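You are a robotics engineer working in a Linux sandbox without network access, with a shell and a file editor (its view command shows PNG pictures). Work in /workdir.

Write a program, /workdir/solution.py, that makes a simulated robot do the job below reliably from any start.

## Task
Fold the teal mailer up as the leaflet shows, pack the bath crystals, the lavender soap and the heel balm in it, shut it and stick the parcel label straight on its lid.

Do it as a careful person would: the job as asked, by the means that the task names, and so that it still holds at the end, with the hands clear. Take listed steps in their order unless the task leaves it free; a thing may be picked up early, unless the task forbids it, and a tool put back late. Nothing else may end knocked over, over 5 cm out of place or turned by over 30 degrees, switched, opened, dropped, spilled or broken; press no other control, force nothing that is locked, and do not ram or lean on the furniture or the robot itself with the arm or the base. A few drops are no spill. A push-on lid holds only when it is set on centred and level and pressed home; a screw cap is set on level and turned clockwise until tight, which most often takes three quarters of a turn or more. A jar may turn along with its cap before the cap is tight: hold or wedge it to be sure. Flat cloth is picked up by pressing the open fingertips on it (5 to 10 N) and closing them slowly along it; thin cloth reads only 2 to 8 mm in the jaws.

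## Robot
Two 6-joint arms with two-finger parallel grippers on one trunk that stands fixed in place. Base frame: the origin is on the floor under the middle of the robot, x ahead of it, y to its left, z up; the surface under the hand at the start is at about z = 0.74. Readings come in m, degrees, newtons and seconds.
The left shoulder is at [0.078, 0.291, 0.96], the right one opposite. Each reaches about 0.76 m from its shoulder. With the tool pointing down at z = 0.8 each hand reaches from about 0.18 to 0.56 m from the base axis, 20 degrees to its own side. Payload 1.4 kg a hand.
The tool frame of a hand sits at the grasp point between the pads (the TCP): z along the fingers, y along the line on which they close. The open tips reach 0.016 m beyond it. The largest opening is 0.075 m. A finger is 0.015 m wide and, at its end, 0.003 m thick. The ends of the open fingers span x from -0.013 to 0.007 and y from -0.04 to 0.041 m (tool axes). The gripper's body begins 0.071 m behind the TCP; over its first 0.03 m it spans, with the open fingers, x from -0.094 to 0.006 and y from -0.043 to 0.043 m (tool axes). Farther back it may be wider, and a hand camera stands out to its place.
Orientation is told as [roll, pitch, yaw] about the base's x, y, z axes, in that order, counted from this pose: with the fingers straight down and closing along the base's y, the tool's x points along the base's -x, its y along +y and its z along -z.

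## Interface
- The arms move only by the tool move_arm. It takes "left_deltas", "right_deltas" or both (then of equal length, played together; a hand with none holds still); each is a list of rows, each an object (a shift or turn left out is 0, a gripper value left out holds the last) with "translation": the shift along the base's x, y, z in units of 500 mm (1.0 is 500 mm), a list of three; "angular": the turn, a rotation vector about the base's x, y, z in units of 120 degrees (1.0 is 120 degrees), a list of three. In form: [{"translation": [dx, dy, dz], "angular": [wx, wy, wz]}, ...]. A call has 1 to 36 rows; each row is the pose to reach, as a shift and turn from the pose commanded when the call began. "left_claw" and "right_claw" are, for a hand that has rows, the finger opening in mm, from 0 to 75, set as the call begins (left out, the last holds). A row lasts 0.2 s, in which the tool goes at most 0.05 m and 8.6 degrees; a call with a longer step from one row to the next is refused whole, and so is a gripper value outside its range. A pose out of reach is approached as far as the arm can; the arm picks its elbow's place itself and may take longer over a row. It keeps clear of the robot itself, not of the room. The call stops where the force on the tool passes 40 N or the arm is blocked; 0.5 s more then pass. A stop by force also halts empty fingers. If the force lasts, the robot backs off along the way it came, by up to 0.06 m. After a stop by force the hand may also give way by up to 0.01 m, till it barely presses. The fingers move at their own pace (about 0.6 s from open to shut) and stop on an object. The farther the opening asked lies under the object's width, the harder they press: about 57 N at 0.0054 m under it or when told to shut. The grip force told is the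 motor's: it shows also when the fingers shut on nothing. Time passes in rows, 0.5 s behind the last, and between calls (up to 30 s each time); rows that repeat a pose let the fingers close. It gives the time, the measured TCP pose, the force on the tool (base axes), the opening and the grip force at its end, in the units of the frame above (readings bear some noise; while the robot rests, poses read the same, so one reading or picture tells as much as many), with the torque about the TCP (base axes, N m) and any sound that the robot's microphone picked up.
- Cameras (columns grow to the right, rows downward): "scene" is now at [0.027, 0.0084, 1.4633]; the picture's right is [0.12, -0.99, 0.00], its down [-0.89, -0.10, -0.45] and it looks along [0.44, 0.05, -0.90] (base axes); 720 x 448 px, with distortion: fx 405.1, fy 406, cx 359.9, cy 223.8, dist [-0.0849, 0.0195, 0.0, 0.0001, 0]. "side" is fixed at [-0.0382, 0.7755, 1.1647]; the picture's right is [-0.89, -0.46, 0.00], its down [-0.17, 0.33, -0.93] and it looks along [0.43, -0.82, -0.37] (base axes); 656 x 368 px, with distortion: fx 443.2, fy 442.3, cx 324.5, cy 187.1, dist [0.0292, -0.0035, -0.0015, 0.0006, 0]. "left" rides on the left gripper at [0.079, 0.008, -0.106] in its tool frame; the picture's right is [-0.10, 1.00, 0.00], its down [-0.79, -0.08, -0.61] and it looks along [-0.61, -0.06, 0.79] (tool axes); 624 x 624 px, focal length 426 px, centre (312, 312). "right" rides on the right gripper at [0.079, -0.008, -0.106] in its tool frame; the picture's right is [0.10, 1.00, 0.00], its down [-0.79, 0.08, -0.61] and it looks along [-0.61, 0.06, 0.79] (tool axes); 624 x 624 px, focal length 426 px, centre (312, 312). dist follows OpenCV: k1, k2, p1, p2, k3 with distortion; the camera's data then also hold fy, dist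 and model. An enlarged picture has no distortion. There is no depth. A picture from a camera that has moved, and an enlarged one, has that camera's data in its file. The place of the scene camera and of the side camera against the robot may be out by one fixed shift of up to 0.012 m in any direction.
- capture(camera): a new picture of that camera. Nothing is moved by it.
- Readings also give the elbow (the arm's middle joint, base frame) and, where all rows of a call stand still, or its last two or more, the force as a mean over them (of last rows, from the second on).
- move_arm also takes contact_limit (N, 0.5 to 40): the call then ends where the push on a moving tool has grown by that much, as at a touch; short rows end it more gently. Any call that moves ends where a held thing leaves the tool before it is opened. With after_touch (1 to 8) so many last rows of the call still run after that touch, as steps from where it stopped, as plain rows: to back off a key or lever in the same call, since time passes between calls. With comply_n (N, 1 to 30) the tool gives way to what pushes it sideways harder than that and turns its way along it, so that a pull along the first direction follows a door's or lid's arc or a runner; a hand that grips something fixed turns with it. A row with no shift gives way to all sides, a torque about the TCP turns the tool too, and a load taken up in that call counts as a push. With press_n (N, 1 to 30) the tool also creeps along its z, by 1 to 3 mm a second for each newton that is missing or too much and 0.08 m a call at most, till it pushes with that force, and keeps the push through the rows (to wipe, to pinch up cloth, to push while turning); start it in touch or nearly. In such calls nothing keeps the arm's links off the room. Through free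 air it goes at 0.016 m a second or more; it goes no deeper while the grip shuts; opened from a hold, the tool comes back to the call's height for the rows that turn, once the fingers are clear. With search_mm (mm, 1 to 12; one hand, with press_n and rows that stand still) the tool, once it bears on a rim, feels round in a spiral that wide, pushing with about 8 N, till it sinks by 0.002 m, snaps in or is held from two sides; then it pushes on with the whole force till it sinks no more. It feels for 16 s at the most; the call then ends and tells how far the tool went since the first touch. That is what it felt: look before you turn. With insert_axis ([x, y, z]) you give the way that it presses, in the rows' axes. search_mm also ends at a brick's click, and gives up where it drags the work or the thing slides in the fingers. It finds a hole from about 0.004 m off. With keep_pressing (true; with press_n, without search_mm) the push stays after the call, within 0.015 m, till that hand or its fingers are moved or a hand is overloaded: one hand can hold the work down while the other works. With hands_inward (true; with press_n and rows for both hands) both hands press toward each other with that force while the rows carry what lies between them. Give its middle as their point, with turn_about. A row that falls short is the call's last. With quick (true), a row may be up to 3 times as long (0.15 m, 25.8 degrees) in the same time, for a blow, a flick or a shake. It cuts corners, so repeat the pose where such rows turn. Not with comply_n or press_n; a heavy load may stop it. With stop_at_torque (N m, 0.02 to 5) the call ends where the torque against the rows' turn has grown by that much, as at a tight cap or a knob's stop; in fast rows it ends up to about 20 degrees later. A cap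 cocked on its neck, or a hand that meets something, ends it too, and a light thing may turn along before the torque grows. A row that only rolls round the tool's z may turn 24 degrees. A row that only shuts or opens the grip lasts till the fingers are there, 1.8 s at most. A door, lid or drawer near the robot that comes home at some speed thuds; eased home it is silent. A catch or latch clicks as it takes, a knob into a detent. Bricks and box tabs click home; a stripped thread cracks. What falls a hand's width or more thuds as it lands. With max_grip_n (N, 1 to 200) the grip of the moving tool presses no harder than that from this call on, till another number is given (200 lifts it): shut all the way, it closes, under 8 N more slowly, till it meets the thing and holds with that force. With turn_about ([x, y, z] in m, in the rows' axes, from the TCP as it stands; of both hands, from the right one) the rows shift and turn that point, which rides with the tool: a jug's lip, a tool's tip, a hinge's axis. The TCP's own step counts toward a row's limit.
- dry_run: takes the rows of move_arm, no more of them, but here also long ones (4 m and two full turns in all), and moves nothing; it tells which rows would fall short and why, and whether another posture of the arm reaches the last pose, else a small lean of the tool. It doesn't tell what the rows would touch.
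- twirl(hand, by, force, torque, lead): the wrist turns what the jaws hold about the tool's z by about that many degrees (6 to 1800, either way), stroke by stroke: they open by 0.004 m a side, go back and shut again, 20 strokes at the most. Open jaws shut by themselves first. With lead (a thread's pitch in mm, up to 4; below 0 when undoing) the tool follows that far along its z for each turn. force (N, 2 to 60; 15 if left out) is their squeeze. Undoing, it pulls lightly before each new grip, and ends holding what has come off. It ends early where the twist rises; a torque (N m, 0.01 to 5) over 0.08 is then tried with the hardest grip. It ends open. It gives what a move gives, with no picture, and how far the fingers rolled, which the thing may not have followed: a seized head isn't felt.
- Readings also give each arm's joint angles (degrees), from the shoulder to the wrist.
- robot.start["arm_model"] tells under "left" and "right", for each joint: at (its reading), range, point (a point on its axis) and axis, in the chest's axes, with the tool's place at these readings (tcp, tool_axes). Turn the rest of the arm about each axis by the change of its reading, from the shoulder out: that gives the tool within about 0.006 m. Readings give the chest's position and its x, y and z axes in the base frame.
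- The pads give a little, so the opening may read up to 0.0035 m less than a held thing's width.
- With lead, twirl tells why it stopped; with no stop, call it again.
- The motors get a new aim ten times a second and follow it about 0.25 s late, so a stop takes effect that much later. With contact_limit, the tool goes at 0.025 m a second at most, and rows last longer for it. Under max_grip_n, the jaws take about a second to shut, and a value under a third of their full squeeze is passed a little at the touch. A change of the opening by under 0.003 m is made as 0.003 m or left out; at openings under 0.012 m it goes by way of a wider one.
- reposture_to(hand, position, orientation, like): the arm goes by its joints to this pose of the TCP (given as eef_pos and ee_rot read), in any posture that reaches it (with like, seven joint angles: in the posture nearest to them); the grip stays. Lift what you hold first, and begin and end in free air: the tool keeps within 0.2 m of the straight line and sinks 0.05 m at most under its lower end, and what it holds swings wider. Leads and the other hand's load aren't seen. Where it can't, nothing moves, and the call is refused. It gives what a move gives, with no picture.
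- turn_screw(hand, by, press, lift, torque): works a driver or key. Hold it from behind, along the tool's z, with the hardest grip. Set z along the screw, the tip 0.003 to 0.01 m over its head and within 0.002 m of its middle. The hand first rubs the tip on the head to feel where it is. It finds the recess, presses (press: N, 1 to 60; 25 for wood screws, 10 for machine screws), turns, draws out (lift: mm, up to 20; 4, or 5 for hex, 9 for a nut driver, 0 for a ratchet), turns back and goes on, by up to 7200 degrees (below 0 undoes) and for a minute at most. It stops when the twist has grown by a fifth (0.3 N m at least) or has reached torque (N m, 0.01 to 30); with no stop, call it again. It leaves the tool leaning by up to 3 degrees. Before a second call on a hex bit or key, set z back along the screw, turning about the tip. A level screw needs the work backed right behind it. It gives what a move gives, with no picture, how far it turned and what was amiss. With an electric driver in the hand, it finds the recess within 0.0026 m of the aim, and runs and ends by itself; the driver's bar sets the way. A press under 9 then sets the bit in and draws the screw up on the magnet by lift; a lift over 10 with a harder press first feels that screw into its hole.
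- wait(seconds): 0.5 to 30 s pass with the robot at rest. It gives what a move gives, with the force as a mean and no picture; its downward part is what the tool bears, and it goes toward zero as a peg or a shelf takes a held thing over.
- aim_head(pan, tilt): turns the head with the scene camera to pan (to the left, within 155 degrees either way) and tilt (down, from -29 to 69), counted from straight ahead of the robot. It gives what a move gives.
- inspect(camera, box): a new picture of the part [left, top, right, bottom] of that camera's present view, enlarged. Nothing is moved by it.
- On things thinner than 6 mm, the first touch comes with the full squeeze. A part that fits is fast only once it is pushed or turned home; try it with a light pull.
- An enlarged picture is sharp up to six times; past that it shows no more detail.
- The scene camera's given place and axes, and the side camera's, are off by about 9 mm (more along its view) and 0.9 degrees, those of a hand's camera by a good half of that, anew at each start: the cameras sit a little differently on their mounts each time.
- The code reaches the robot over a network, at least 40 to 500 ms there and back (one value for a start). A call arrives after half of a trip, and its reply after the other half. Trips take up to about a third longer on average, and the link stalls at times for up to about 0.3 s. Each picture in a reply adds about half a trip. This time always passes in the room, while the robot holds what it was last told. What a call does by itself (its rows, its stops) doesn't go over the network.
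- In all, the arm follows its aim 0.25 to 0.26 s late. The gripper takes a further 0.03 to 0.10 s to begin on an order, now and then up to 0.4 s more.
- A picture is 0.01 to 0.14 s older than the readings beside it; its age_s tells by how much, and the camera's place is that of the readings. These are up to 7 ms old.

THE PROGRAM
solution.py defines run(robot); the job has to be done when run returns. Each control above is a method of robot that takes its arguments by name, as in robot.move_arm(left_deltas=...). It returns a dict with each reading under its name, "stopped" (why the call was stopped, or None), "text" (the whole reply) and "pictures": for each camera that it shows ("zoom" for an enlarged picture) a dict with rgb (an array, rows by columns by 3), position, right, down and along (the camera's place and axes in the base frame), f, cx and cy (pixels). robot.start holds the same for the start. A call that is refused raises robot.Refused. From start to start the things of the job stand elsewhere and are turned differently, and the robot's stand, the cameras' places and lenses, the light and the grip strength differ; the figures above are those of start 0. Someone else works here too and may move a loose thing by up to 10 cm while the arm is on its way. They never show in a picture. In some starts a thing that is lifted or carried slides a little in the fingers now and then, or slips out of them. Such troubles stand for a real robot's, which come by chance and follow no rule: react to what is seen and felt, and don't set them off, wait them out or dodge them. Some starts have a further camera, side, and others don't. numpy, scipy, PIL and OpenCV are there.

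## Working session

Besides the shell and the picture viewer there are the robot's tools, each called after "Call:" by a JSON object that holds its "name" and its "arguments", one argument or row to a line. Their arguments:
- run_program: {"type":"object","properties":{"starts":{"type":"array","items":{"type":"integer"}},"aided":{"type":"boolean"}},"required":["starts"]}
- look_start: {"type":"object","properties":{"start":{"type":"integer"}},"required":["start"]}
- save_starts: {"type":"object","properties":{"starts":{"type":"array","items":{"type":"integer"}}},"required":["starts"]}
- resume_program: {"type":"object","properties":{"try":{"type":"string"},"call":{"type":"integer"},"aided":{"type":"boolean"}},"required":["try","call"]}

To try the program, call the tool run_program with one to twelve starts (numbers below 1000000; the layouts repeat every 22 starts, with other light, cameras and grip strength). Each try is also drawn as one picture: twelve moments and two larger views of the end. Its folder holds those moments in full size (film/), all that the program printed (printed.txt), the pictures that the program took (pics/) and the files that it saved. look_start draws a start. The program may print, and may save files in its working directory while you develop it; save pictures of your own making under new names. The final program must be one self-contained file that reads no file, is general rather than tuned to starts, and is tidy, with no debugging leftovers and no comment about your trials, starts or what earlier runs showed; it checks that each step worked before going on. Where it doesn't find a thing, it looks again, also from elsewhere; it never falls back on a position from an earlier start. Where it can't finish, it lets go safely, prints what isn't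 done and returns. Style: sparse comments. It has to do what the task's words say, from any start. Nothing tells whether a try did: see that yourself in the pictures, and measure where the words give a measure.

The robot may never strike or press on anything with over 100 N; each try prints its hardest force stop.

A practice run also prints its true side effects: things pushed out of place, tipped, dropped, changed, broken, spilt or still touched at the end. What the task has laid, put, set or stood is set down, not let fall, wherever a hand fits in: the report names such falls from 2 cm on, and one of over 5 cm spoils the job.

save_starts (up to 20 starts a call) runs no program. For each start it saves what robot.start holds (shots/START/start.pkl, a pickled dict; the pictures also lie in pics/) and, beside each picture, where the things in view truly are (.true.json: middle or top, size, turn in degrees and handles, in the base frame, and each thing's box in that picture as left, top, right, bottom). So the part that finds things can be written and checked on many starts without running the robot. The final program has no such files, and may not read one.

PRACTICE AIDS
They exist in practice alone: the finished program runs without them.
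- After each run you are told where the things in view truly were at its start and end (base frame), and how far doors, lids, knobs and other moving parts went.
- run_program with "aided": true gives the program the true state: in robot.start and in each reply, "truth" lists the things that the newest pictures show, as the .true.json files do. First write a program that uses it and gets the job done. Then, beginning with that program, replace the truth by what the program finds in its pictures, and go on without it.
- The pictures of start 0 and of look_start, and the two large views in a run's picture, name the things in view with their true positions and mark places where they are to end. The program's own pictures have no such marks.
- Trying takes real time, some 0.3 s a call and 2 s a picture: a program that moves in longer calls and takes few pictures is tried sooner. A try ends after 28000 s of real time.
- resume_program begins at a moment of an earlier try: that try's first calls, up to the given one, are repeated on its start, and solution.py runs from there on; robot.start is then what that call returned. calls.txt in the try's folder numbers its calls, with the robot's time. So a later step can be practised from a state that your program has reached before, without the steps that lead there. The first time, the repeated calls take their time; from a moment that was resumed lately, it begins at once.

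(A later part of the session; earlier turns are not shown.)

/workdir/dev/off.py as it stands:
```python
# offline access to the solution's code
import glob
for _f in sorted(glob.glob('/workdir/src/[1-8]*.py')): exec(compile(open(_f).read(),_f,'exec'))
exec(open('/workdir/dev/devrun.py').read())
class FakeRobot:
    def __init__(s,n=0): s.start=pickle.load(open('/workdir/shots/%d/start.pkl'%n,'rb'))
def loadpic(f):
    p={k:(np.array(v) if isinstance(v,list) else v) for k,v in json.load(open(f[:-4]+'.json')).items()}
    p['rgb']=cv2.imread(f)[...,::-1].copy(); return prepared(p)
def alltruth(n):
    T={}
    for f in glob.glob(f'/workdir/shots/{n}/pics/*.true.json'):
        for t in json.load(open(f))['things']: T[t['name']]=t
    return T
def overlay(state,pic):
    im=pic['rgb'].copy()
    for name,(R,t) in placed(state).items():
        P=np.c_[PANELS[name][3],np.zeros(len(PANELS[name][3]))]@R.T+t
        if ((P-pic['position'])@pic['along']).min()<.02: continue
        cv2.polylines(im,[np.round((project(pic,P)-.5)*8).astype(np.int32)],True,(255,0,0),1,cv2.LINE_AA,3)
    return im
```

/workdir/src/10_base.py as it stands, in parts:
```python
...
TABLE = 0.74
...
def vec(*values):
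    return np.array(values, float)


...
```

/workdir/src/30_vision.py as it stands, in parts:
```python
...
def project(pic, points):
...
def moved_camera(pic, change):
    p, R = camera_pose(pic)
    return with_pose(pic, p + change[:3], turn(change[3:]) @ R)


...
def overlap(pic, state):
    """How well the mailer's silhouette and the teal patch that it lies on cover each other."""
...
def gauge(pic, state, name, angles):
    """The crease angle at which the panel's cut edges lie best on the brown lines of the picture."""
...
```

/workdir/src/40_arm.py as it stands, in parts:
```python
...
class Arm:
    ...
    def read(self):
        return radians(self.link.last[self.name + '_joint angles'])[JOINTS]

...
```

Call:
{"name": "run_program", "arguments": {
  "starts": [1,2,3,4,5,6,7,8],
  "aided": true
}}

```text
start 1: the program ran to its end; ended at 269 s after 162 calls; force stops 0; side effects: none; picture: runs/091_start1/film.png
truly, at the start (base frame, m): teal mailer middle [0.469, -0.024, 0.742], turned -88.0 degrees; bath crystals middle [0.651, 0.196, 0.748], turned 172.0 degrees; teal mailer inside top [0.473, -0.024, 0.743], turned -88.0 degrees; lavender soap middle [0.399, 0.313, 0.748], turned 39.0 degrees; heel balm middle [0.417, -0.327, 0.748], turned 36.0 degrees; parcel label middle [0.643, -0.303, 0.815], turned -100.0 degrees; teal mailer left front ear middle [0.376, 0.093, 0.742], turned to -0.0 degrees (shut 90.0, open 0.0); teal mailer front wall middle [0.379, -0.028, 0.742], turned to 0.0 degrees (shut 90.0, open 0.0); teal mailer left outer wall middle [0.465, 0.105, 0.742], turned to -0.0 degrees (shut 90.0, open 0.0); teal mailer left wall top middle [0.463, 0.14, 0.742], turned to 0.0 degrees (shut 90.0, open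 0.0); teal mailer left inner wall middle [0.462, 0.175, 0.741], turned to 0.0 degrees (shut 90.0, open 0.0); teal mailer left back ear middle [0.554, 0.1, 0.742], turned to 0.0 degrees (shut 90.0, open 0.0); teal mailer right front ear middle [0.385, -0.149, 0.742], turned to -0.0 degrees (shut 90.0, open 0.0); teal mailer back wall middle [0.56, -0.021, 0.741], turned to 0.0 degrees (shut 90.0, open 0.0); teal mailer right outer wall middle [0.474, -0.154, 0.741], turned to -0.0 degrees (shut 90.0, open 0.0); teal mailer left lid wing middle [0.645, 0.092, 0.742], turned to 0.0 degrees (shut 90.0, open 0.0)
truly, at the end (base frame, m): teal mailer middle [0.389, 0.03, 0.742], turned -89.0 degrees; bath crystals middle [0.45, 0.329, 0.748], turned -176.0 degrees; teal mailer inside top [0.393, 0.03, 0.743], turned -89.0 degrees; lavender soap middle [0.388, 0.421, 0.748], turned 20.0 degrees; heel balm middle [0.417, -0.327, 0.748], turned 36.0 degrees; parcel label middle [0.643, -0.303, 0.815], turned -100.0 degrees; teal mailer left inner wall middle [0.385, 0.229, 0.742], turned to 0.0 degrees (shut 90.0, open 0.0); teal mailer right inner wall middle [0.393, -0.169, 0.742], turned to -0.0 degrees (shut 90.0, open 0.0); teal mailer left wall top middle [0.385, 0.195, 0.742], turned to 0.0 degrees (shut 90.0, open 0.0); teal mailer left front ear middle [0.297, 0.149, 0.742], turned to 0.0 degrees (shut 90.0, open 0.0); teal mailer right wall top middle [0.392, -0.135, 0.742], turned to 0.1 degrees (shut 90.0, open 0.0); teal mailer left outer wall middle [0.386, 0.16, 0.741], turned to -0.0 degrees (shut 90.0, open 0.0); teal mailer right front ear middle [0.302, -0.093, 0.742], turned to 0.0 degrees (shut 90.0, open 0.0); teal mailer right outer wall middle [0.392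, -0.1, 0.741], turned to -0.0 degrees (shut 90.0, open 0.0); teal mailer left back ear middle [0.475, 0.153, 0.742], turned to 0.0 degrees (shut 90.0, open 0.0); teal mailer right back ear middle [0.481, -0.089, 0.742], turned to 0.0 degrees (shut 90.0, open 0.0)
truly, parts that move: teal mailer left front ear turns from 90 (shut) to 0 (open) degrees: -0 at the start, -0 to -0 on the way, 0 at the end; teal mailer front wall turns from 90 (shut) to 0 (open) degrees: 0 at the start, 0 to 0 on the way, 0 at the end; teal mailer left outer wall turns from 90 (shut) to 0 (open) degrees: -0 at the start, -0 to -0 on the way, -0 at the end; teal mailer left wall top turns from 90 (shut) to 0 (open) degrees: 0 at the start, -0.1 to 0 on the way, 0 at the end; teal mailer left inner wall turns from 90 (shut) to 0 (open) degrees: 0 at the start, 0 to 0.1 on the way, 0 at the end; teal mailer left back ear turns from 90 (shut) to 0 (open) degrees: 0 at the start, 0 to 0 on the way, 0 at the end; teal mailer right front ear turns from 90 (shut) to 0 (open) degrees: -0 at the start, -0 to -0 on the way, 0 at the end; teal mailer back wall turns from 90 (shut) to 0 (open) degrees: 0 at the start, 0 to 0 on the way, -0 at the end
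FAILED 162 Trouble('the blank is not in its working place') (389,30,1.0)

start 2: the program ran to its end; ended at 253 s after 144 calls; force stops 0; side effects: none; picture: runs/091_start2/film.png
truly, at the start (base frame, m): teal mailer middle [0.46, -0.075, 0.741], turned -110.0 degrees; bath crystals middle [0.606, 0.224, 0.748], turned -6.0 degrees; teal mailer inside top [0.463, -0.077, 0.743], turned -110.0 degrees; lavender soap middle [0.464, 0.207, 0.748], turned 101.0 degrees; heel balm middle [0.33, -0.368, 0.748], turned -67.0 degrees; parcel label middle [0.554, -0.35, 0.815], turned -91.0 degrees; teal mailer front wall middle [0.375, -0.045, 0.741], turned to 0.0 degrees (shut 90.0, open 0.0); teal mailer left front ear middle [0.416, 0.069, 0.741], turned to -0.0 degrees (shut 90.0, open 0.0); teal mailer right front ear middle [0.335, -0.16, 0.741], turned to -0.0 degrees (shut 90.0, open 0.0); teal mailer right outer wall middle [0.416, -0.198, 0.741], turned to -0.0 degrees (shut 90.0, open 0.0); teal mailer right wall top middle [0.404, -0.231, 0.741], turned to 0.0 degrees (shut 90.0, open 0.0); teal mailer right inner wall middle [0.393, -0.263, 0.741], turned to 0.0 degrees (shut 90.0, open 0.0); teal mailer left outer wall middle [0.503, 0.047, 0.741], turned to -0.0 degrees (shut 90.0, open 0.0); teal mailer left wall top middle [0.515, 0.08, 0.741], turned to 0.0 degrees (shut 90.0, open 0.0); teal mailer left inner wall middle [0.527, 0.112, 0.741], turned to 0.0 degrees (shut 90.0, open 0.0); teal mailer right back ear middle [0.503, -0.219, 0.741], turned to 0.0 degrees (shut 90.0, open 0.0)
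truly, at the end (base frame, m): teal mailer middle [0.395, 0.022, 0.742], turned -89.0 degrees; bath crystals middle [0.606, 0.224, 0.748], turned -6.0 degrees; teal mailer inside top [0.399, 0.022, 0.743], turned -89.0 degrees; lavender soap middle [0.44, 0.4, 0.748], turned -166.0 degrees; heel balm middle [0.33, -0.368, 0.748], turned -67.0 degrees; parcel label middle [0.554, -0.35, 0.815], turned -91.0 degrees; teal mailer left inner wall middle [0.393, 0.221, 0.742], turned to 0.1 degrees (shut 90.0, open 0.0); teal mailer left wall top middle [0.393, 0.187, 0.742], turned to -0.0 degrees (shut 90.0, open 0.0); teal mailer right inner wall middle [0.398, -0.177, 0.742], turned to -0.0 degrees (shut 90.0, open 0.0); teal mailer left front ear middle [0.305, 0.142, 0.742], turned to 0.0 degrees (shut 90.0, open 0.0); label feeder middle [0.587, -0.35, 0.777], turned -91.0 degrees; teal mailer left outer wall middle [0.394, 0.152, 0.742], turned to 0.0 degrees (shut 90.0, open 0.0); teal mailer right wall top middle [0.397, -0.143, 0.742], turned to 0.0 degrees (shut 90.0, open 0.0); teal mailer right front ear middle [0.308, -0.1, 0.742], turned to 0.0 degrees (shut 90.0, open 0.0); teal mailer right outer wall middle [0.397, -0.108, 0.742], turned to -0.0 degrees (shut 90.0, open 0.0); teal mailer left back ear middle [0.483, 0.144, 0.742], turned to 0.0 degrees (shut 90.0, open 0.0)
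truly, parts that move: teal mailer front wall turns from 90 (shut) to 0 (open) degrees: 0 at the start, 0 to 0 on the way, 0 at the end; teal mailer left front ear turns from 90 (shut) to 0 (open) degrees: -0 at the start, -0 to -0 on the way, 0 at the end; teal mailer right front ear turns from 90 (shut) to 0 (open) degrees: -0 at the start, -0 to -0 on the way, 0 at the end; teal mailer right outer wall turns from 90 (shut) to 0 (open) degrees: -0 at the start, -0 to -0 on the way, -0 at the end; teal mailer right wall top turns from 90 (shut) to 0 (open) degrees: 0 at the start, 0 to 0 on the way, 0 at the end; teal mailer right inner wall turns from 90 (shut) to 0 (open) degrees: 0 at the start, 0 to 0 on the way, -0 at the end; teal mailer left outer wall turns from 90 (shut) to 0 (open) degrees: -0 at the start, -0 to -0 on the way, 0 at the end; teal mailer left wall top turns from 90 (shut) to 0 (open) degrees: 0 at the start, -0.1 to 0 on the way, -0 at the end
FAILED 144 Trouble('the blank is not in its working place') (395,22,1.0)

start 3: the program ran to its end; ended at 253 s after 141 calls; force stops 0; side effects: none; picture: runs/091_start3/film.png
truly, at the start (base frame, m): teal mailer middle [0.436, 0.049, 0.741], turned -120.0 degrees; bath crystals middle [0.625, 0.349, 0.748], turned -175.0 degrees; teal mailer inside top [0.44, 0.047, 0.743], turned -120.0 degrees; lavender soap middle [0.386, 0.401, 0.748], turned 61.0 degrees; heel balm middle [0.377, -0.28, 0.748], turned 94.0 degrees; parcel label middle [0.518, -0.328, 0.815], turned -87.0 degrees; teal mailer front wall middle [0.358, 0.094, 0.741], turned to 0.0 degrees (shut 90.0, open 0.0); teal mailer right inner wall middle [0.336, -0.123, 0.741], turned to 0.0 degrees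 (shut 90.0, open 0.0); teal mailer right wall top middle [0.353, -0.094, 0.741], turned to 0.0 degrees (shut 90.0, open 0.0); teal mailer right front ear middle [0.298, -0.011, 0.741], turned to -0.0 degrees (shut 90.0, open 0.0); teal mailer left front ear middle [0.421, 0.198, 0.741], turned to -0.0 degrees (shut 90.0, open 0.0); teal mailer right outer wall middle [0.371, -0.064, 0.741], turned to -0.0 degrees (shut 90.0, open 0.0); teal mailer left outer wall middle [0.502, 0.161, 0.741], turned to -0.0 degrees (shut 90.0, open 0.0); teal mailer right back ear middle [0.452, -0.101, 0.741], turned to 0.0 degrees (shut 90.0, open 0.0); teal mailer left wall top middle [0.52, 0.191, 0.741], turned to 0.0 degrees (shut 90.0, open 0.0); teal mailer left inner wall middle [0.537, 0.22, 0.741], turned to 0.0 degrees (shut 90.0, open 0.0)
truly, at the end (base frame, m): teal mailer middle [0.422, 0.022, 0.742], turned -94.0 degrees; bath crystals middle [0.625, 0.349, 0.748], turned -175.0 degrees; teal mailer inside top [0.426, 0.021, 0.743], turned -94.0 degrees; lavender soap middle [0.386, 0.401, 0.748], turned 61.0 degrees; heel balm middle [0.399, -0.404, 0.748], turned -18.0 degrees; parcel label middle [0.518, -0.328, 0.815], turned -87.0 degrees; teal mailer left inner wall middle [0.437, 0.22, 0.742], turned to -0.0 degrees (shut 90.0, open 0.0); label feeder middle [0.551, -0.327, 0.777], turned -87.0 degrees; teal mailer right inner wall middle [0.407, -0.177, 0.742], turned to 0.1 degrees (shut 90.0, open 0.0); teal mailer left front ear middle [0.342, 0.149, 0.742], turned to 0.0 degrees (shut 90.0, open 0.0); teal mailer left wall top middle [0.435, 0.186, 0.742], turned to 0.1 degrees (shut 90.0, open 0.0); teal mailer right wall top middle [0.409, -0.143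, 0.741], turned to -0.0 degrees (shut 90.0, open 0.0); teal mailer left outer wall middle [0.432, 0.151, 0.742], turned to -0.0 degrees (shut 90.0, open 0.0); teal mailer right front ear middle [0.324, -0.092, 0.742], turned to 0.0 degrees (shut 90.0, open 0.0); teal mailer right outer wall middle [0.412, -0.108, 0.742], turned to -0.0 degrees (shut 90.0, open 0.0); teal mailer left back ear middle [0.52, 0.136, 0.742], turned to 0.0 degrees (shut 90.0, open 0.0)
truly, parts that move: teal mailer front wall turns from 90 (shut) to 0 (open) degrees: 0 at the start, 0 to 0 on the way, 0 at the end; teal mailer right inner wall turns from 90 (shut) to 0 (open) degrees: 0 at the start, 0 to 0.1 on the way, 0.1 at the end; teal mailer right wall top turns from 90 (shut) to 0 (open) degrees: 0 at the start, -0.1 to 0 on the way, -0 at the end; teal mailer right front ear turns from 90 (shut) to 0 (open) degrees: -0 at the start, -0 to -0 on the way, 0 at the end; teal mailer left front ear turns from 90 (shut) to 0 (open) degrees: -0 at the start, -0 to -0 on the way, 0 at the end; teal mailer right outer wall turns from 90 (shut) to 0 (open) degrees: -0 at the start, -0 to -0 on the way, -0 at the end; teal mailer left outer wall turns from 90 (shut) to 0 (open) degrees: -0 at the start, -0 to -0 on the way, -0 at the end; teal mailer right back ear turns from 90 (shut) to 0 (open) degrees: 0 at the start, 0 to 0 on the way, 0 at the end
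FAILED 141 Trouble('the blank is not in its working place') (422,22,-4.0)

start 4: the program ran to its end; ended at 622 s after 299 calls; force stops 0; side effects: none; picture: runs/091_start4/film.png
truly, at the start (base frame, m): teal mailer middle [0.464, 0.093, 0.741], turned -56.0 degrees; bath crystals middle [0.656, 0.384, 0.748], turned 33.0 degrees; teal mailer inside top [0.468, 0.095, 0.743], turned -56.0 degrees; lavender soap middle [0.532, 0.432, 0.748], turned -21.0 degrees; heel balm middle [0.447, -0.185, 0.748], turned -79.0 degrees; parcel label middle [0.682, -0.272, 0.815], turned -62.0 degrees; teal mailer left inner wall middle [0.352, 0.257, 0.741], turned to 0.0 degrees (shut 90.0, open 0.0); teal mailer left wall top middle [0.371, 0.229, 0.741], turned to 0.0 degrees (shut 90.0, open 0.0); teal mailer left outer wall middle [0.391, 0.2, 0.741], turned to -0.0 degrees (shut 90.0, open 0.0); teal mailer left back ear middle [0.469, 0.243, 0.741], turned to 0.0 degrees (shut 90.0, open 0.0); teal mailer left front ear middle [0.322, 0.142, 0.741], turned to -0.0 degrees (shut 90.0, open 0.0); teal mailer left lid wing middle [0.55, 0.286, 0.741], turned to 0.0 degrees (shut 90.0, open 0.0)
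truly, at the end (base frame, m): teal mailer middle [0.428, 0.028, 0.741], turned -90.0 degrees; bath crystals middle [0.401, 0.412, 0.748], turned 19.0 degrees; teal mailer inside top [0.432, 0.028, 0.743], turned -90.0 degrees; lavender soap middle [0.532, 0.432, 0.748], turned -21.0 degrees; heel balm middle [0.449, -0.379, 0.748], turned 168.0 degrees; parcel label middle [0.682, -0.272, 0.815], turned -62.0 degrees; teal mailer left inner wall middle [0.427, 0.227, 0.742], turned to -0.0 degrees (shut 90.0, open 0.0); teal mailer left front ear middle [0.364, 0.149, 0.771], turned to -3.5 degrees (shut 90.0, open 0.0); teal mailer left wall top middle [0.427, 0.193, 0.742], turned to 0.0 degrees (shut 90.0, open 0.0); teal mailer right inner wall middle [0.43, -0.171, 0.742], turned to 0.0 degrees (shut 90.0, open 0.0); teal mailer left outer wall middle [0.427, 0.158, 0.742], turned to 0.0 degrees (shut 90.0, open 0.0); teal mailer right front ear middle [0.366, -0.094, 0.771], turned to -3.5 degrees (shut 90.0, open 0.0); teal mailer right wall top middle [0.43, -0.137, 0.742], turned to 0.0 degrees (shut 90.0, open 0.0); teal mailer right outer wall middle [0.429, -0.102, 0.742], turned to 0.0 degrees (shut 90.0, open 0.0); teal mailer left back ear middle [0.516, 0.15, 0.742], turned to 0.1 degrees (shut 90.0, open 0.0); teal mailer front wall middle [0.366, 0.028, 0.773], turned to 84.2 degrees (shut 90.0, open 0.0)
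truly, parts that move: teal mailer left inner wall turns from 90 (shut) to 0 (open) degrees: 0 at the start, 0 to 0 on the way, -0 at the end; teal mailer left wall top turns from 90 (shut) to 0 (open) degrees: 0 at the start, 0 to 0 on the way, 0 at the end; teal mailer left outer wall turns from 90 (shut) to 0 (open) degrees: -0 at the start, -0 to 0.1 on the way, 0 at the end; teal mailer left back ear turns from 90 (shut) to 0 (open) degrees: 0 at the start, 0 to 0.1 on the way, 0.1 at the end; teal mailer left front ear turns from 90 (shut) to 0 (open) degrees: -0 at the start, -12.8 to -0 on the way, -3.5 at the end; teal mailer left lid wing turns from 90 (shut) to 0 (open) degrees: 0 at the start, 0 to 0 on the way, 0 at the end; teal mailer back wall turns from 90 (shut) to 0 (open) degrees: -0 at the start, -0 to 0.5 on the way, -0 at the end; teal mailer front wall turns from 90 (shut) to 0 (open) degrees: 0 at the start, 0 to 140.8 on the way, 84.2 at the end
FAILED 299 Trouble('the front does not stand') (428,28,0.0) front=84 feL=-4 feR=-4

start 5: the program ran to its end; ended at 2020 s after 945 calls; force stops 0; side effects: none; picture: runs/091_start5/film.png
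truly, at the start (base frame, m): teal mailer middle [0.426, 0.035, 0.741], turned -93.0 degrees; bath crystals middle [0.585, 0.248, 0.748], turned -57.0 degrees; teal mailer inside top [0.43, 0.034, 0.743], turned -93.0 degrees; lavender soap middle [0.321, 0.247, 0.748], turned 111.0 degrees; heel balm middle [0.381, -0.253, 0.748], turned -150.0 degrees; parcel label middle [0.454, -0.389, 0.815], turned -111.0 degrees; teal mailer front wall middle [0.336, 0.039, 0.741], turned to 0.0 degrees (shut 90.0, open 0.0); teal mailer left front ear middle [0.343, 0.16, 0.741], turned to -0.0 degrees (shut 90.0, open 0.0); teal mailer right inner wall middle [0.416, -0.164, 0.741], turned to 0.0 degrees (shut 90.0, open 0.0); teal mailer right wall top middle [0.417, -0.13, 0.741], turned to 0.0 degrees (shut 90.0, open 0.0); teal mailer right front ear middle [0.331, -0.082, 0.741], turned to -0.0 degrees (shut 90.0, open 0.0); teal mailer right outer wall middle [0.419, -0.095, 0.741], turned to -0.0 degrees (shut 90.0, open 0.0); teal mailer left outer wall middle [0.432, 0.165, 0.741], turned to -0.0 degrees (shut 90.0, open 0.0); teal mailer left wall top middle [0.434, 0.199, 0.741], turned to 0.0 degrees (shut 90.0, open 0.0); teal mailer left inner wall middle [0.436, 0.234, 0.741], turned to 0.0 degrees (shut 90.0, open 0.0); teal mailer right back ear middle [0.509, -0.091, 0.741], turned to 0.0 degrees (shut 90.0, open 0.0)
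truly, at the end (base frame, m): teal mailer middle [0.389, 0.001, 0.741], turned -87.0 degrees; bath crystals middle [0.388, 0.034, 0.751], turned 2.0 degrees; teal mailer inside top [0.393, 0.001, 0.743], turned -87.0 degrees; lavender soap middle [0.384, -0.032, 0.751], turned -177.0 degrees; heel balm middle [0.392, 0.029, 0.767], turned -177.0 degrees; parcel label middle [0.391, -0.022, 0.805], turned -88.0 degrees; label feeder middle [0.485, -0.4, 0.777], turned -111.0 degrees; teal mailer right wall top middle [0.393, -0.094, 0.805], turned to 89.9 degrees (shut 90.0, open 0.0); teal mailer left wall top middle [0.384, 0.096, 0.805], turned to 86.7 degrees (shut 90.0, open 0.0); teal mailer right front ear middle [0.36, -0.095, 0.772], turned to 89.5 degrees (shut 90.0, open 0.0); teal mailer left front ear middle [0.351, 0.095, 0.772], turned to 89.5 degrees (shut 90.0, open 0.0); teal mailer right outer wall middle [0.393, -0.097, 0.773], turned to 89.6 degrees (shut 90.0, open 0.0); teal mailer left outer wall middle [0.384, 0.1, 0.773], turned to 89.6 degrees (shut 90.0, open 0.0); teal mailer right inner wall middle [0.393, -0.09, 0.774], turned to 89.5 degrees (shut 90.0, open 0.0); teal mailer right lid wing middle [0.394, -0.085, 0.779], turned to 91.9 degrees (shut 90.0, open 0.0); teal mailer left inner wall middle [0.384, 0.093, 0.774], turned to 92.6 degrees (shut 90.0, open 0.0)
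truly, parts that move: teal mailer front wall turns from 90 (shut) to 0 (open) degrees: 0 at the start, 0 to 140 on the way, 89.4 at the end; teal mailer left front ear turns from 90 (shut) to 0 (open) degrees: -0 at the start, -10.7 to 151.7 on the way, 89.5 at the end; teal mailer right inner wall turns from 90 (shut) to 0 (open) degrees: 0 at the start, 0 to 106.8 on the way, 89.5 at the end; teal mailer right wall top turns from 90 (shut) to 0 (open) degrees: 0 at the start, 0 to 99.3 on the way, 89.9 at the end; teal mailer right front ear turns from 90 (shut) to 0 (open) degrees: -0 at the start, -10.7 to 151 on the way, 89.5 at the end; teal mailer right outer wall turns from 90 (shut) to 0 (open) degrees: -0 at the start, -0.1 to 90.4 on the way, 89.6 at the end; teal mailer left outer wall turns from 90 (shut) to 0 (open) degrees: -0 at the start, -0.1 to 91.1 on the way, 89.6 at the end; teal mailer left wall top turns from 90 (shut) to 0 (open) degrees: 0 at the start, 0 to 90 on the way, 86.7 at the end
DONE 945 t=2019 real 2287

start 6: the program ran to its end; ended at 924 s after 412 calls; force stops 0; side effects: none; picture: runs/091_start6/film.png
truly, at the start (base frame, m): teal mailer middle [0.402, 0.114, 0.741], turned -119.0 degrees; bath crystals middle [0.573, 0.451, 0.748], turned -167.0 degrees; teal mailer inside top [0.406, 0.113, 0.743], turned -119.0 degrees; lavender soap middle [0.671, 0.297, 0.748], turned 116.0 degrees; heel balm middle [0.565, -0.14, 0.748], turned -167.0 degrees; parcel label middle [0.571, -0.278, 0.815], turned -122.0 degrees; teal mailer left front ear middle [0.382, 0.264, 0.741], turned to -0.0 degrees (shut 90.0, open 0.0); teal mailer front wall middle [0.323, 0.158, 0.741], turned to 0.0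 degrees (shut 90.0, open 0.0); teal mailer left outer wall middle [0.465, 0.229, 0.741], turned to -0.0 degrees (shut 90.0, open 0.0); teal mailer left wall top middle [0.481, 0.259, 0.741], turned to 0.0 degrees (shut 90.0, open 0.0); teal mailer left inner wall middle [0.498, 0.289, 0.741], turned to 0.0 degrees (shut 90.0, open 0.0); teal mailer right front ear middle [0.266, 0.051, 0.741], turned to -0.0 degrees (shut 90.0, open 0.0); teal mailer left back ear middle [0.538, 0.178, 0.741], turned to 0.0 degrees (shut 90.0, open 0.0); teal mailer back wall middle [0.482, 0.071, 0.741], turned to -0.0 degrees (shut 90.0, open 0.0); teal mailer right outer wall middle [0.34, 0.0, 0.741], turned to -0.0 degrees (shut 90.0, open 0.0); label feeder middle [0.599, -0.295, 0.777], turned -122.0 degrees
truly, at the end (base frame, m): teal mailer middle [0.418, 0.03, 0.742], turned -93.0 degrees; bath crystals middle [0.573, 0.451, 0.748], turned -167.0 degrees; teal mailer inside top [0.422, 0.03, 0.743], turned -93.0 degrees; lavender soap middle [0.671, 0.297, 0.748], turned 116.0 degrees; heel balm middle [0.425, -0.391, 0.748], turned 166.0 degrees; parcel label middle [0.571, -0.278, 0.815], turned -122.0 degrees; teal mailer left inner wall middle [0.428, 0.229, 0.742], turned to -0.0 degrees (shut 90.0, open 0.0); teal mailer left wall top middle [0.426, 0.195, 0.742], turned to 0.3 degrees (shut 90.0, open 0.0); teal mailer left front ear middle [0.386, 0.126, 0.774], turned to 90.4 degrees (shut 90.0, open 0.0); teal mailer right inner wall middle [0.408, -0.169, 0.742], turned to 0.1 degrees (shut 90.0, open 0.0); teal mailer left outer wall middle [0.424, 0.16, 0.742], turned to -0.0 degrees (shut 90.0, open 0.0); teal mailer right wall top middle [0.409, -0.135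, 0.742], turned to 0.2 degrees (shut 90.0, open 0.0); label feeder middle [0.599, -0.295, 0.777], turned -122.0 degrees; teal mailer right outer wall middle [0.411, -0.1, 0.742], turned to 0.0 degrees (shut 90.0, open 0.0); teal mailer right front ear middle [0.377, -0.063, 0.774], turned to 90.2 degrees (shut 90.0, open 0.0); teal mailer left back ear middle [0.511, 0.118, 0.768], turned to 95.8 degrees (shut 90.0, open 0.0)
truly, parts that move: teal mailer left front ear turns from 90 (shut) to 0 (open) degrees: -0 at the start, -11.5 to 151.6 on the way, 90.4 at the end; teal mailer front wall turns from 90 (shut) to 0 (open) degrees: 0 at the start, 0 to 140.4 on the way, 83.6 at the end; teal mailer left outer wall turns from 90 (shut) to 0 (open) degrees: -0 at the start, -0 to 0.7 on the way, -0 at the end; teal mailer left wall top turns from 90 (shut) to 0 (open) degrees: 0 at the start, 0 to 0.3 on the way, 0.3 at the end; teal mailer left inner wall turns from 90 (shut) to 0 (open) degrees: 0 at the start, 0 to 0 on the way, -0 at the end; teal mailer right front ear turns from 90 (shut) to 0 (open) degrees: -0 at the start, -11.5 to 151.3 on the way, 90.2 at the end; teal mailer left back ear turns from 90 (shut) to 0 (open) degrees: 0 at the start, 0 to 159.3 on the way, 95.8 at the end; teal mailer back wall turns from 90 (shut) to 0 (open) degrees: -0 at the start, -0 to 0.4 on the way, 0 at the end
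FAILED 412 Trouble('the back earR does not stand') (418,30,-3.0) beL=96 front=84

start 7: the program ran to its end; ended at 889 s after 380 calls; force stops 0; side effects: none; picture: runs/091_start7/film.png
truly, at the start (base frame, m): teal mailer middle [0.43, 0.1, 0.741], turned -117.0 degrees; bath crystals middle [0.449, 0.386, 0.748], turned 62.0 degrees; teal mailer inside top [0.434, 0.098, 0.743], turned -117.0 degrees; lavender soap middle [0.645, 0.344, 0.748], turned -28.0 degrees; heel balm middle [0.379, -0.383, 0.748], turned -79.0 degrees; parcel label middle [0.536, -0.32, 0.815], turned -86.0 degrees; label feeder middle [0.569, -0.318, 0.777], turned -86.0 degrees; teal mailer left front ear middle [0.405, 0.248, 0.741], turned to -0.0 degrees (shut 90.0, open 0.0); teal mailer left inner wall middle [0.52, 0.278, 0.741], turned to 0.0 degrees (shut 90.0, open 0.0); teal mailer left wall top middle [0.504, 0.247, 0.741], turned to 0.0 degrees (shut 90.0, open 0.0); teal mailer front wall middle [0.35, 0.141, 0.741], turned to 0.0 degrees (shut 90.0, open 0.0); teal mailer left outer wall middle [0.489, 0.216, 0.741], turned to -0.0 degrees (shut 90.0, open 0.0)
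truly, at the end (base frame, m): teal mailer middle [0.423, 0.021, 0.742], turned -93.0 degrees; bath crystals middle [0.356, 0.423, 0.748], turned 24.0 degrees; teal mailer inside top [0.427, 0.021, 0.743], turned -93.0 degrees; lavender soap middle [0.645, 0.344, 0.748], turned -28.0 degrees; heel balm middle [0.379, -0.383, 0.748], turned -79.0 degrees; parcel label middle [0.536, -0.32, 0.815], turned -86.0 degrees; teal mailer left inner wall middle [0.434, 0.22, 0.742], turned to -0.0 degrees (shut 90.0, open 0.0); teal mailer left wall top middle [0.432, 0.186, 0.742], turned to 0.4 degrees (shut 90.0, open 0.0); teal mailer right inner wall middle [0.412, -0.178, 0.742], turned to 0.0 degrees (shut 90.0, open 0.0); label feeder middle [0.569, -0.318, 0.777], turned -86.0 degrees; teal mailer left front ear middle [0.392, 0.118, 0.774], turned to 90.2 degrees (shut 90.0, open 0.0); teal mailer left outer wall middle [0.43, 0.151, 0.742], turned to -0.0 degrees (shut 90.0, open 0.0); teal mailer right wall top middle [0.414, -0.143, 0.742], turned to 0.2 degrees (shut 90.0, open 0.0); teal mailer right outer wall middle [0.416, -0.109, 0.742], turned to -0.0 degrees (shut 90.0, open 0.0); teal mailer right front ear middle [0.382, -0.072, 0.774], turned to 90.3 degrees (shut 90.0, open 0.0); teal mailer left back ear middle [0.517, 0.109, 0.768], turned to 95.1 degrees (shut 90.0, open 0.0)
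truly, parts that move: teal mailer left front ear turns from 90 (shut) to 0 (open) degrees: -0 at the start, -12.6 to 151.5 on the way, 90.2 at the end; teal mailer left inner wall turns from 90 (shut) to 0 (open) degrees: 0 at the start, 0 to 0 on the way, -0 at the end; teal mailer left wall top turns from 90 (shut) to 0 (open) degrees: 0 at the start, 0 to 0.4 on the way, 0.4 at the end; teal mailer front wall turns from 90 (shut) to 0 (open) degrees: 0 at the start, 0 to 140.9 on the way, 84 at the end; teal mailer left outer wall turns from 90 (shut) to 0 (open) degrees: -0 at the start, -0 to 1.4 on the way, -0 at the end; teal mailer left back ear turns from 90 (shut) to 0 (open) degrees: 0 at the start, 0 to 158.7 on the way, 95.1 at the end; teal mailer right front ear turns from 90 (shut) to 0 (open) degrees: -0 at the start, -12.6 to 151.6 on the way, 90.3 at the end; teal mailer right inner wall turns from 90 (shut) to 0 (open) degrees: 0 at the start, 0 to 0.1 on the way, 0 at the end
FAILED 380 Trouble('the back earR does not stand') (423,21,-3.0) beL=95 front=84

start 8: the program ran to its end; ended at 540 s after 251 calls; force stops 0; side effects: none; picture: runs/091_start8/film.png
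truly, at the start (base frame, m): teal mailer middle [0.362, 0.006, 0.741], turned -74.0 degrees; bath crystals middle [0.54, 0.295, 0.748], turned -168.0 degrees; teal mailer inside top [0.366, 0.007, 0.743], turned -74.0 degrees; lavender soap middle [0.41, 0.428, 0.748], turned 11.0 degrees; heel balm middle [0.413, -0.346, 0.748], turned 74.0 degrees; parcel label middle [0.529, -0.183, 0.815], turned -119.0 degrees; teal mailer right front ear middle [0.31, -0.136, 0.741], turned to -0.0 degrees (shut 90.0, open 0.0); teal mailer left inner wall middle [0.306, 0.197, 0.741], turned to 0.0 degrees (shut 90.0, open 0.0); teal mailer left wall top middle [0.316, 0.164, 0.741], turned to 0.0 degrees (shut 90.0, open 0.0); teal mailer left outer wall middle [0.326, 0.13, 0.741], turned to -0.0 degrees (shut 90.0, open 0.0); teal mailer right outer wall middle [0.398, -0.119, 0.741], turned to -0.0 degrees (shut 90.0, open 0.0); teal mailer left back ear middle [0.414, 0.147, 0.741], turned to 0.0 degrees (shut 90.0, open 0.0); teal mailer right wall top middle [0.408, -0.153, 0.741], turned to 0.0 degrees (shut 90.0, open 0.0); teal mailer front wall middle [0.275, -0.02, 0.741], turned to 0.0 degrees (shut 90.0, open 0.0); teal mailer right inner wall middle [0.418, -0.186, 0.741], turned to 0.0 degrees (shut 90.0, open 0.0); teal mailer left front ear middle [0.242, 0.097, 0.741], turned to -0.0 degrees (shut 90.0, open 0.0)
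truly, at the end (base frame, m): teal mailer middle [0.382, 0.122, 0.742], turned -90.0 degrees; bath crystals middle [0.443, 0.496, 0.748], turned -154.0 degrees; teal mailer inside top [0.386, 0.122, 0.743], turned -90.0 degrees; lavender soap middle [0.523, 0.402, 0.748], turned 12.0 degrees; heel balm middle [0.413, -0.346, 0.748], turned 74.0 degrees; parcel label middle [0.529, -0.183, 0.815], turned -119.0 degrees; teal mailer left inner wall middle [0.382, 0.321, 0.742], turned to 0.0 degrees (shut 90.0, open 0.0); teal mailer left wall top middle [0.382, 0.287, 0.742], turned to -0.1 degrees (shut 90.0, open 0.0); teal mailer left front ear middle [0.345, 0.216, 0.775], turned to 90.9 degrees (shut 90.0, open 0.0); teal mailer left outer wall middle [0.382, 0.252, 0.742], turned to 0.0 degrees (shut 90.0, open 0.0); teal mailer left back ear middle [0.471, 0.243, 0.742], turned to 0.0 degrees (shut 90.0, open 0.0); teal mailer front wall middle [0.318, 0.122, 0.772], turned to 81.5 degrees (shut 90.0, open 0.0); label feeder middle [0.558, -0.2, 0.777], turned -119.0 degrees; teal mailer right inner wall middle [0.381, -0.077, 0.742], turned to -0.0 degrees (shut 90.0, open 0.0); teal mailer left lid wing middle [0.562, 0.232, 0.742], turned to 0.0 degrees (shut 90.0, open 0.0); teal mailer back wall middle [0.473, 0.122, 0.741], turned to -0.0 degrees (shut 90.0, open 0.0)
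truly, parts that move: teal mailer right front ear turns from 90 (shut) to 0 (open) degrees: -0 at the start, -9.9 to -0 on the way, -1 at the end; teal mailer left inner wall turns from 90 (shut) to 0 (open) degrees: 0 at the start, 0 to 0.1 on the way, 0 at the end; teal mailer left wall top turns from 90 (shut) to 0 (open) degrees: 0 at the start, -0.1 to 0 on the way, -0.1 at the end; teal mailer left outer wall turns from 90 (shut) to 0 (open) degrees: -0 at the start, -0 to 0.2 on the way, 0 at the end; teal mailer right outer wall turns from 90 (shut) to 0 (open) degrees: -0 at the start, -0 to 0.6 on the way, -0 at the end; teal mailer left back ear turns from 90 (shut) to 0 (open) degrees: 0 at the start, 0 to 0 on the way, 0 at the end; teal mailer right wall top turns from 90 (shut) to 0 (open) degrees: 0 at the start, 0 to 0.3 on the way, 0.3 at the end; teal mailer front wall turns from 90 (shut) to 0 (open) degrees: 0 at the start, 0 to 139.6 on the way, 81.5 at the end
FAILED 251 Trouble('the front earL is not folded in') (382,122,0.0) front=82
```

```bash
cd /workdir; for s in 1 3 4 6 8; do echo "== $s"; grep -v "^ \|^$\|pick\|aside" runs/091_start$s/log.txt | cut -c1-140 | tail -22; done
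```

```text
== 1
50 observe (470,-39,-0.1)  0.969 1.259 TRUE (469,-24,2.0)  
CK cal 50 | est (470,-39,-0.1)  | true (469,-24,2.0) 
51 observe (470,-39,-0.1)  0.969 1.259 TRUE (469,-24,2.0)  
51 places 0.274 [0.38 0.02 0.  ] [0.37 0.02 0.  ] [0.39 0.   0.  ] 
CK room 101 | est (470,-39,-0.1)  | true (469,-24,2.0) 
101 observe (470,-39,-0.1)  0.971 1.260 TRUE (469,-24,2.0)  
119 observe (405,7,-0.7)  0.969 1.260 TRUE (403,19,1.0)  
134 observe (392,17,-1.0)  0.979 1.264 TRUE (389,29,1.0)  
148 observe (391,17,-0.9)  0.979 1.263 TRUE (389,30,1.0)  
162 observe (391,18,-1.0)  0.969 1.260 TRUE (389,30,1.0)  
FAILED 162 Trouble('the blank is not in its working place') (389,30,1.0) 
== 3
50 observe (432,48,-30.4)  0.974 1.265 TRUE (436,49,-30.0)  
CK cal 50 | est (432,48,-30.4)  | true (436,49,-30.0) 
51 observe (432,48,-30.4)  0.974 1.265 TRUE (436,49,-30.0)  
51 places 0.266 [0.41 0.02 0.  ] [0.4  0.02 0.  ] [0.39 0.   0.  ] 
CK room 78 | est (432,48,-30.4)  | true (436,49,-30.0) 
78 observe (432,48,-30.4)  0.979 1.266 TRUE (436,49,-30.0)  
98 observe (418,28,-11.1)  0.979 1.266 TRUE (423,28,-11.0)  
113 observe (419,22,-5.0)  0.986 1.268 TRUE (423,22,-5.0)  
127 observe (418,22,-4.5)  0.983 1.265 TRUE (422,22,-5.0)  
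141 observe (418,22,-4.3)  0.979 1.264 TRUE (422,22,-4.0)  
FAILED 141 Trouble('the blank is not in its working place') (422,22,-4.0) 
== 4
121 observe (422,36,9.3)  0.974 1.262 TRUE (435,39,10.0)  
136 observe (413,26,3.9)  0.964 1.258 TRUE (426,29,4.0)  
150 observe (410,24,2.3)  0.974 1.261 TRUE (423,27,3.0)  
164 observe (409,23,1.8)  0.976 1.263 TRUE (422,26,2.0)  
164 observe (409,23,1.9)  0.976 1.263 TRUE (422,26,2.0)  
164 angle front -1.038 true None @(409,23,2)
175 pry front 2 3 
178 observe (411,22,1.7)  0.974 1.258 TRUE (424,25,2.0)  
178 angle front 12.912 true None @(411,22,2)
184 track (411,22,1.6)  0.878 TRUE (424,25,2.0) front=14 
208 observe (414,24,0.2)  0.976 1.256 TRUE (427,28,1.0) front=84 
208 angle front 18.000 true 83.5 @(414,24,0)
214 track (414,24,0.1)  0.654 TRUE (427,28,1.0) front=84 
238 observe (415,25,0.2)  0.979 1.259 TRUE (427,28,0.0) front=84 feL=-3 feR=-3 
238 angle front 16.000 true 83.8 @(414,25,0)
244 track (414,25,0.2)  0.649 TRUE (427,28,0.0) front=84 feR=-3 
269 observe (415,25,0.2)  0.969 1.258 TRUE (428,28,1.0) front=84 feL=-3 feR=-3 
269 angle front 16.000 true 84.0 @(415,25,0)
275 track (415,25,0.2)  0.647 TRUE (428,28,0.0) front=84 feR=-3 
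299 observe (416,25,0.2)  0.967 1.257 TRUE (428,28,0.0) front=84 feL=-4 feR=-4 
299 angle front 16.000 true 84.2 @(415,25,0)
FAILED 299 Trouble('the front does not stand') (428,28,0.0) front=84 feL=-4 feR=-4
== 6
251 track (409,34,-2.3)  0.871 TRUE (417,31,-3.0) front=84 
277 observe (409,34,-2.4)  0.951 1.242 TRUE (417,31,-3.0) beL=96 front=84 
277 angle back earL 94.000 true 96.0 @(409,34,-2)
277 observe (409,34,-2.4)  0.951 1.242 TRUE (417,31,-3.0) beL=96 front=84 
277 observe (409,34,-2.4)  0.951 1.242 TRUE (417,31,-3.0) beL=96 front=84 
277 angle back earR -1.399 true None @(409,34,-2)
285 pry back earR 2 2 
288 observe (409,34,-2.5)  0.955 1.244 TRUE (417,30,-3.0) beL=96 front=84 
288 angle back earR 15.410 true None @(409,34,-3)
294 track (409,34,-2.5)  0.890 TRUE (417,30,-3.0) beL=96 front=84 
319 observe (409,34,-2.5)  0.942 1.237 TRUE (417,30,-3.0) beL=96 front=84 
319 angle back earR 10.000 true None @(409,34,-3)
325 track (409,34,-2.5)  0.848 TRUE (417,30,-3.0) beL=96 beR=97 front=84 
350 observe (409,34,-2.5)  0.942 1.237 TRUE (417,30,-3.0) beL=96 front=84 
350 angle back earR 10.000 true None @(409,34,-2)
356 track (409,34,-2.5)  0.851 TRUE (417,30,-3.0) beL=96 beR=97 front=84 
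381 observe (409,34,-2.5)  0.942 1.235 TRUE (418,30,-3.0) beL=96 front=84 
381 angle back earR 10.000 true None @(410,33,-2)
387 track (410,34,-2.5)  0.853 TRUE (418,30,-3.0) beL=96 beR=97 front=84 
412 observe (410,33,-2.5)  0.942 1.235 TRUE (418,30,-3.0) beL=96 front=84 
412 angle back earR 10.000 true None @(410,33,-2)
FAILED 412 Trouble('the back earR does not stand') (418,30,-3.0) beL=96 front=84
== 8
136 angle front 0.031 true 0.0 @(385,117,0)
150 pry front 1 4 
153 observe (387,115,0.3)  0.967 1.253 TRUE (381,121,1.0) front=11 
153 angle front 11.208 true 11.4 @(387,115,0)
159 track (387,115,0.2)  0.802 TRUE (381,121,1.0) front=11 
184 observe (390,117,-0.7)  0.967 1.247 TRUE (383,123,0.0) front=83 
184 angle front 82.000 true 83.4 @(390,117,-1)
184 observe (390,117,-0.7)  0.967 1.247 TRUE (383,123,0.0) front=83 
184 observe (390,117,-0.7)  0.967 1.247 TRUE (383,123,0.0) front=83 
184 angle front earL -0.133 true -1.0 @(390,117,-1)
190 track (390,117,-0.7)  0.860 TRUE (383,123,0.0) front=83 
210 observe (390,117,-0.7)  0.966 1.250 TRUE (383,123,0.0) front=82 
210 angle front earL 8.592 true 91.0 @(390,117,-1)
216 track (390,117,-0.6)  0.861 TRUE (383,123,0.0) front=82 
222 TROUBLE the left hand has no proper hold (383,123,0.0) front=82
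231 observe (390,117,-0.7)  0.964 1.249 TRUE (383,123,0.0) front=82 
231 angle front earL 0.570 true 90.9 @(390,117,-1)
237 track (390,116,-0.7)  0.865 TRUE (383,123,0.0) front=82 
242 TROUBLE the left hand has no proper hold (383,123,0.0) front=82
251 observe (389,115,-0.7)  0.964 1.248 TRUE (382,122,0.0) front=82 
251 angle front earL -0.491 true 90.9 @(389,115,-1)
FAILED 251 Trouble('the front earL is not folded in') (382,122,0.0) front=82
```

```bash
cd /workdir; ls runs/091_start4/ runs/091_start4/pics | grep -v json | tr '\n' ' '; echo; sed -n '1,3p;140,150p;205,209p' runs/091_start4/calls.txt | cut -c1-260; cat runs/091_start4/pics/$(ls runs/091_start4/pics | grep left.json | sed -n 3p)| tr -d ' \n'
```

```text
runs/091_start4/: calls.txt ck_cal.pkl ck_room.pkl film film.png log.txt pics printed.txt solution.py  runs/091_start4/pics: 000_left.png 000_right.png 000_scene.png 000_side.png 004_scene.png 007_left.png 011_left.png 016_left.png 020_left.png 023_left.png 027_left.png 031_left.png 035_left.png 040_right.png 044_right.png 048_right.png 051_right.png 055_right.png 059_right.png 062_scene.png 063_zoom.png 064_zoom.png 065_zoom.png 066_zoom.png 070_right.png 089_scene.png 090_zoom.png 091_zoom.png 092_zoom.png 097_left.png 118_scene.png 119_zoom.png 120_zoom.png 121_zoom.png 145_scene.png 162_scene.png 178_scene.png 193_scene.png 210_scene.png 216_scene.png 242_scene.png 248_scene.png 273_scene.png 279_scene.png 305_scene.png 311_scene.png 336_scene.png 
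1 1.2 s move_arm
2 2.4 s aim_head
3 3.5 s wait
140 224.9 s move_arm
141 226.5 s move_arm
142 227.7 s move_arm
143 228.7 s move_arm
144 229.5 s move_arm
145 231.2 s move_arm
146 233.1 s move_arm
147 235.9 s move_arm
148 237.7 s move_arm
149 240.9 s move_arm
150 241.0 s capture
205 388.3 s move_arm
206 390.1 s move_arm
207 394.2 s move_arm
208 394.3 s capture
209 399.2 s move_arm
{"position":[0.3737,0.2665,0.9843],"right":[0.9704,0.2369,0.0462],"down":[0.1568,-0.7644,0.6254],"along":[0.1835,-0.5997,-0.7789],"f":426.3,"cx":312.0,"cy":312.0,"age_s":0.024}
```

```bash
cd /workdir; cat > dev/t.py <<'EOF'
exec(open('/workdir/dev/off.py').read())
cases=[(4,dict(x=.416,y=.025,yaw=.2,front=84),'front'),(6,{'x':.410,'y':.033,'yaw':-2.5,'front':84,'front earL':90,'front earR':90,'back earL':96,'back earR':97},'back earR'),
(8,{'x':.389,'y':.115,'yaw':-.7,'front':82,'front earL':91},'front earL')]
ims=[]
for n,st,name in cases:
    d=pickle.load(open('runs/091_start%d/ck_room.pkl'%n,'rb'))[0]
    f=sorted(glob.glob('runs/091_start%d/pics/*_scene.png'%n))[-1]
    pic=moved_camera(loadpic(f),d['head_error'])
    c=project(pic,vec(st['x']+.03,st['y'],TABLE)).astype(int)
    ims.append(cv2.resize(pic['rgb'][c[1]-85:c[1]+85,c[0]-120:c[0]+120],None,fx=2.2,fy=2.2,interpolation=cv2.INTER_CUBIC))
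    print(n,[ (a,round(gauge(pic,st,name,np.arange(a-2.,a+3,2))[1],2),round(overlap(pic,{**st,name:a}),3)) for a in (0,16,30,50,65,75,84,92,100,110)])
cv2.imwrite('pics/m.png',np.hstack(ims)[...,::-1])
EOF
python dev/t.py | sed 's/np.float..//g'
```

```text
4 [(0, (0.05), (0.797)), (16, (0.3), (0.817)), (30, (0.01), (0.849)), (50, (0.02), (0.91)), (65, (0.07), (0.969)), (75, (0.0), (0.969)), (84, (0.21), (0.969)), (92, (0.01), (0.969)), (100, (0.0), (0.969)), (110, (0.0), (0.969))]
6 [(0, (0.06), (0.928)), (16, (0.09), (0.927)), (30, (0.05), (0.929)), (50, (0.03), (0.935)), (65, (0.03), (0.94)), (75, (0.03), (0.945)), (84, (0.05), (0.949)), (92, (0.04), (0.953)), (100, (0.09), (0.953)), (110, (0.0), (0.953))]
8 [(0, (0.01), (0.96)), (16, (0.0), (0.96)), (30, (0.0), (0.96)), (50, (0.0), (0.96)), (65, (0.01), (0.96)), (75, (0.01), (0.96)), (84, (0.04), (0.96)), (92, (0.1), (0.96)), (100, (0.05), (0.96)), (110, (0.03), (0.96))]
```

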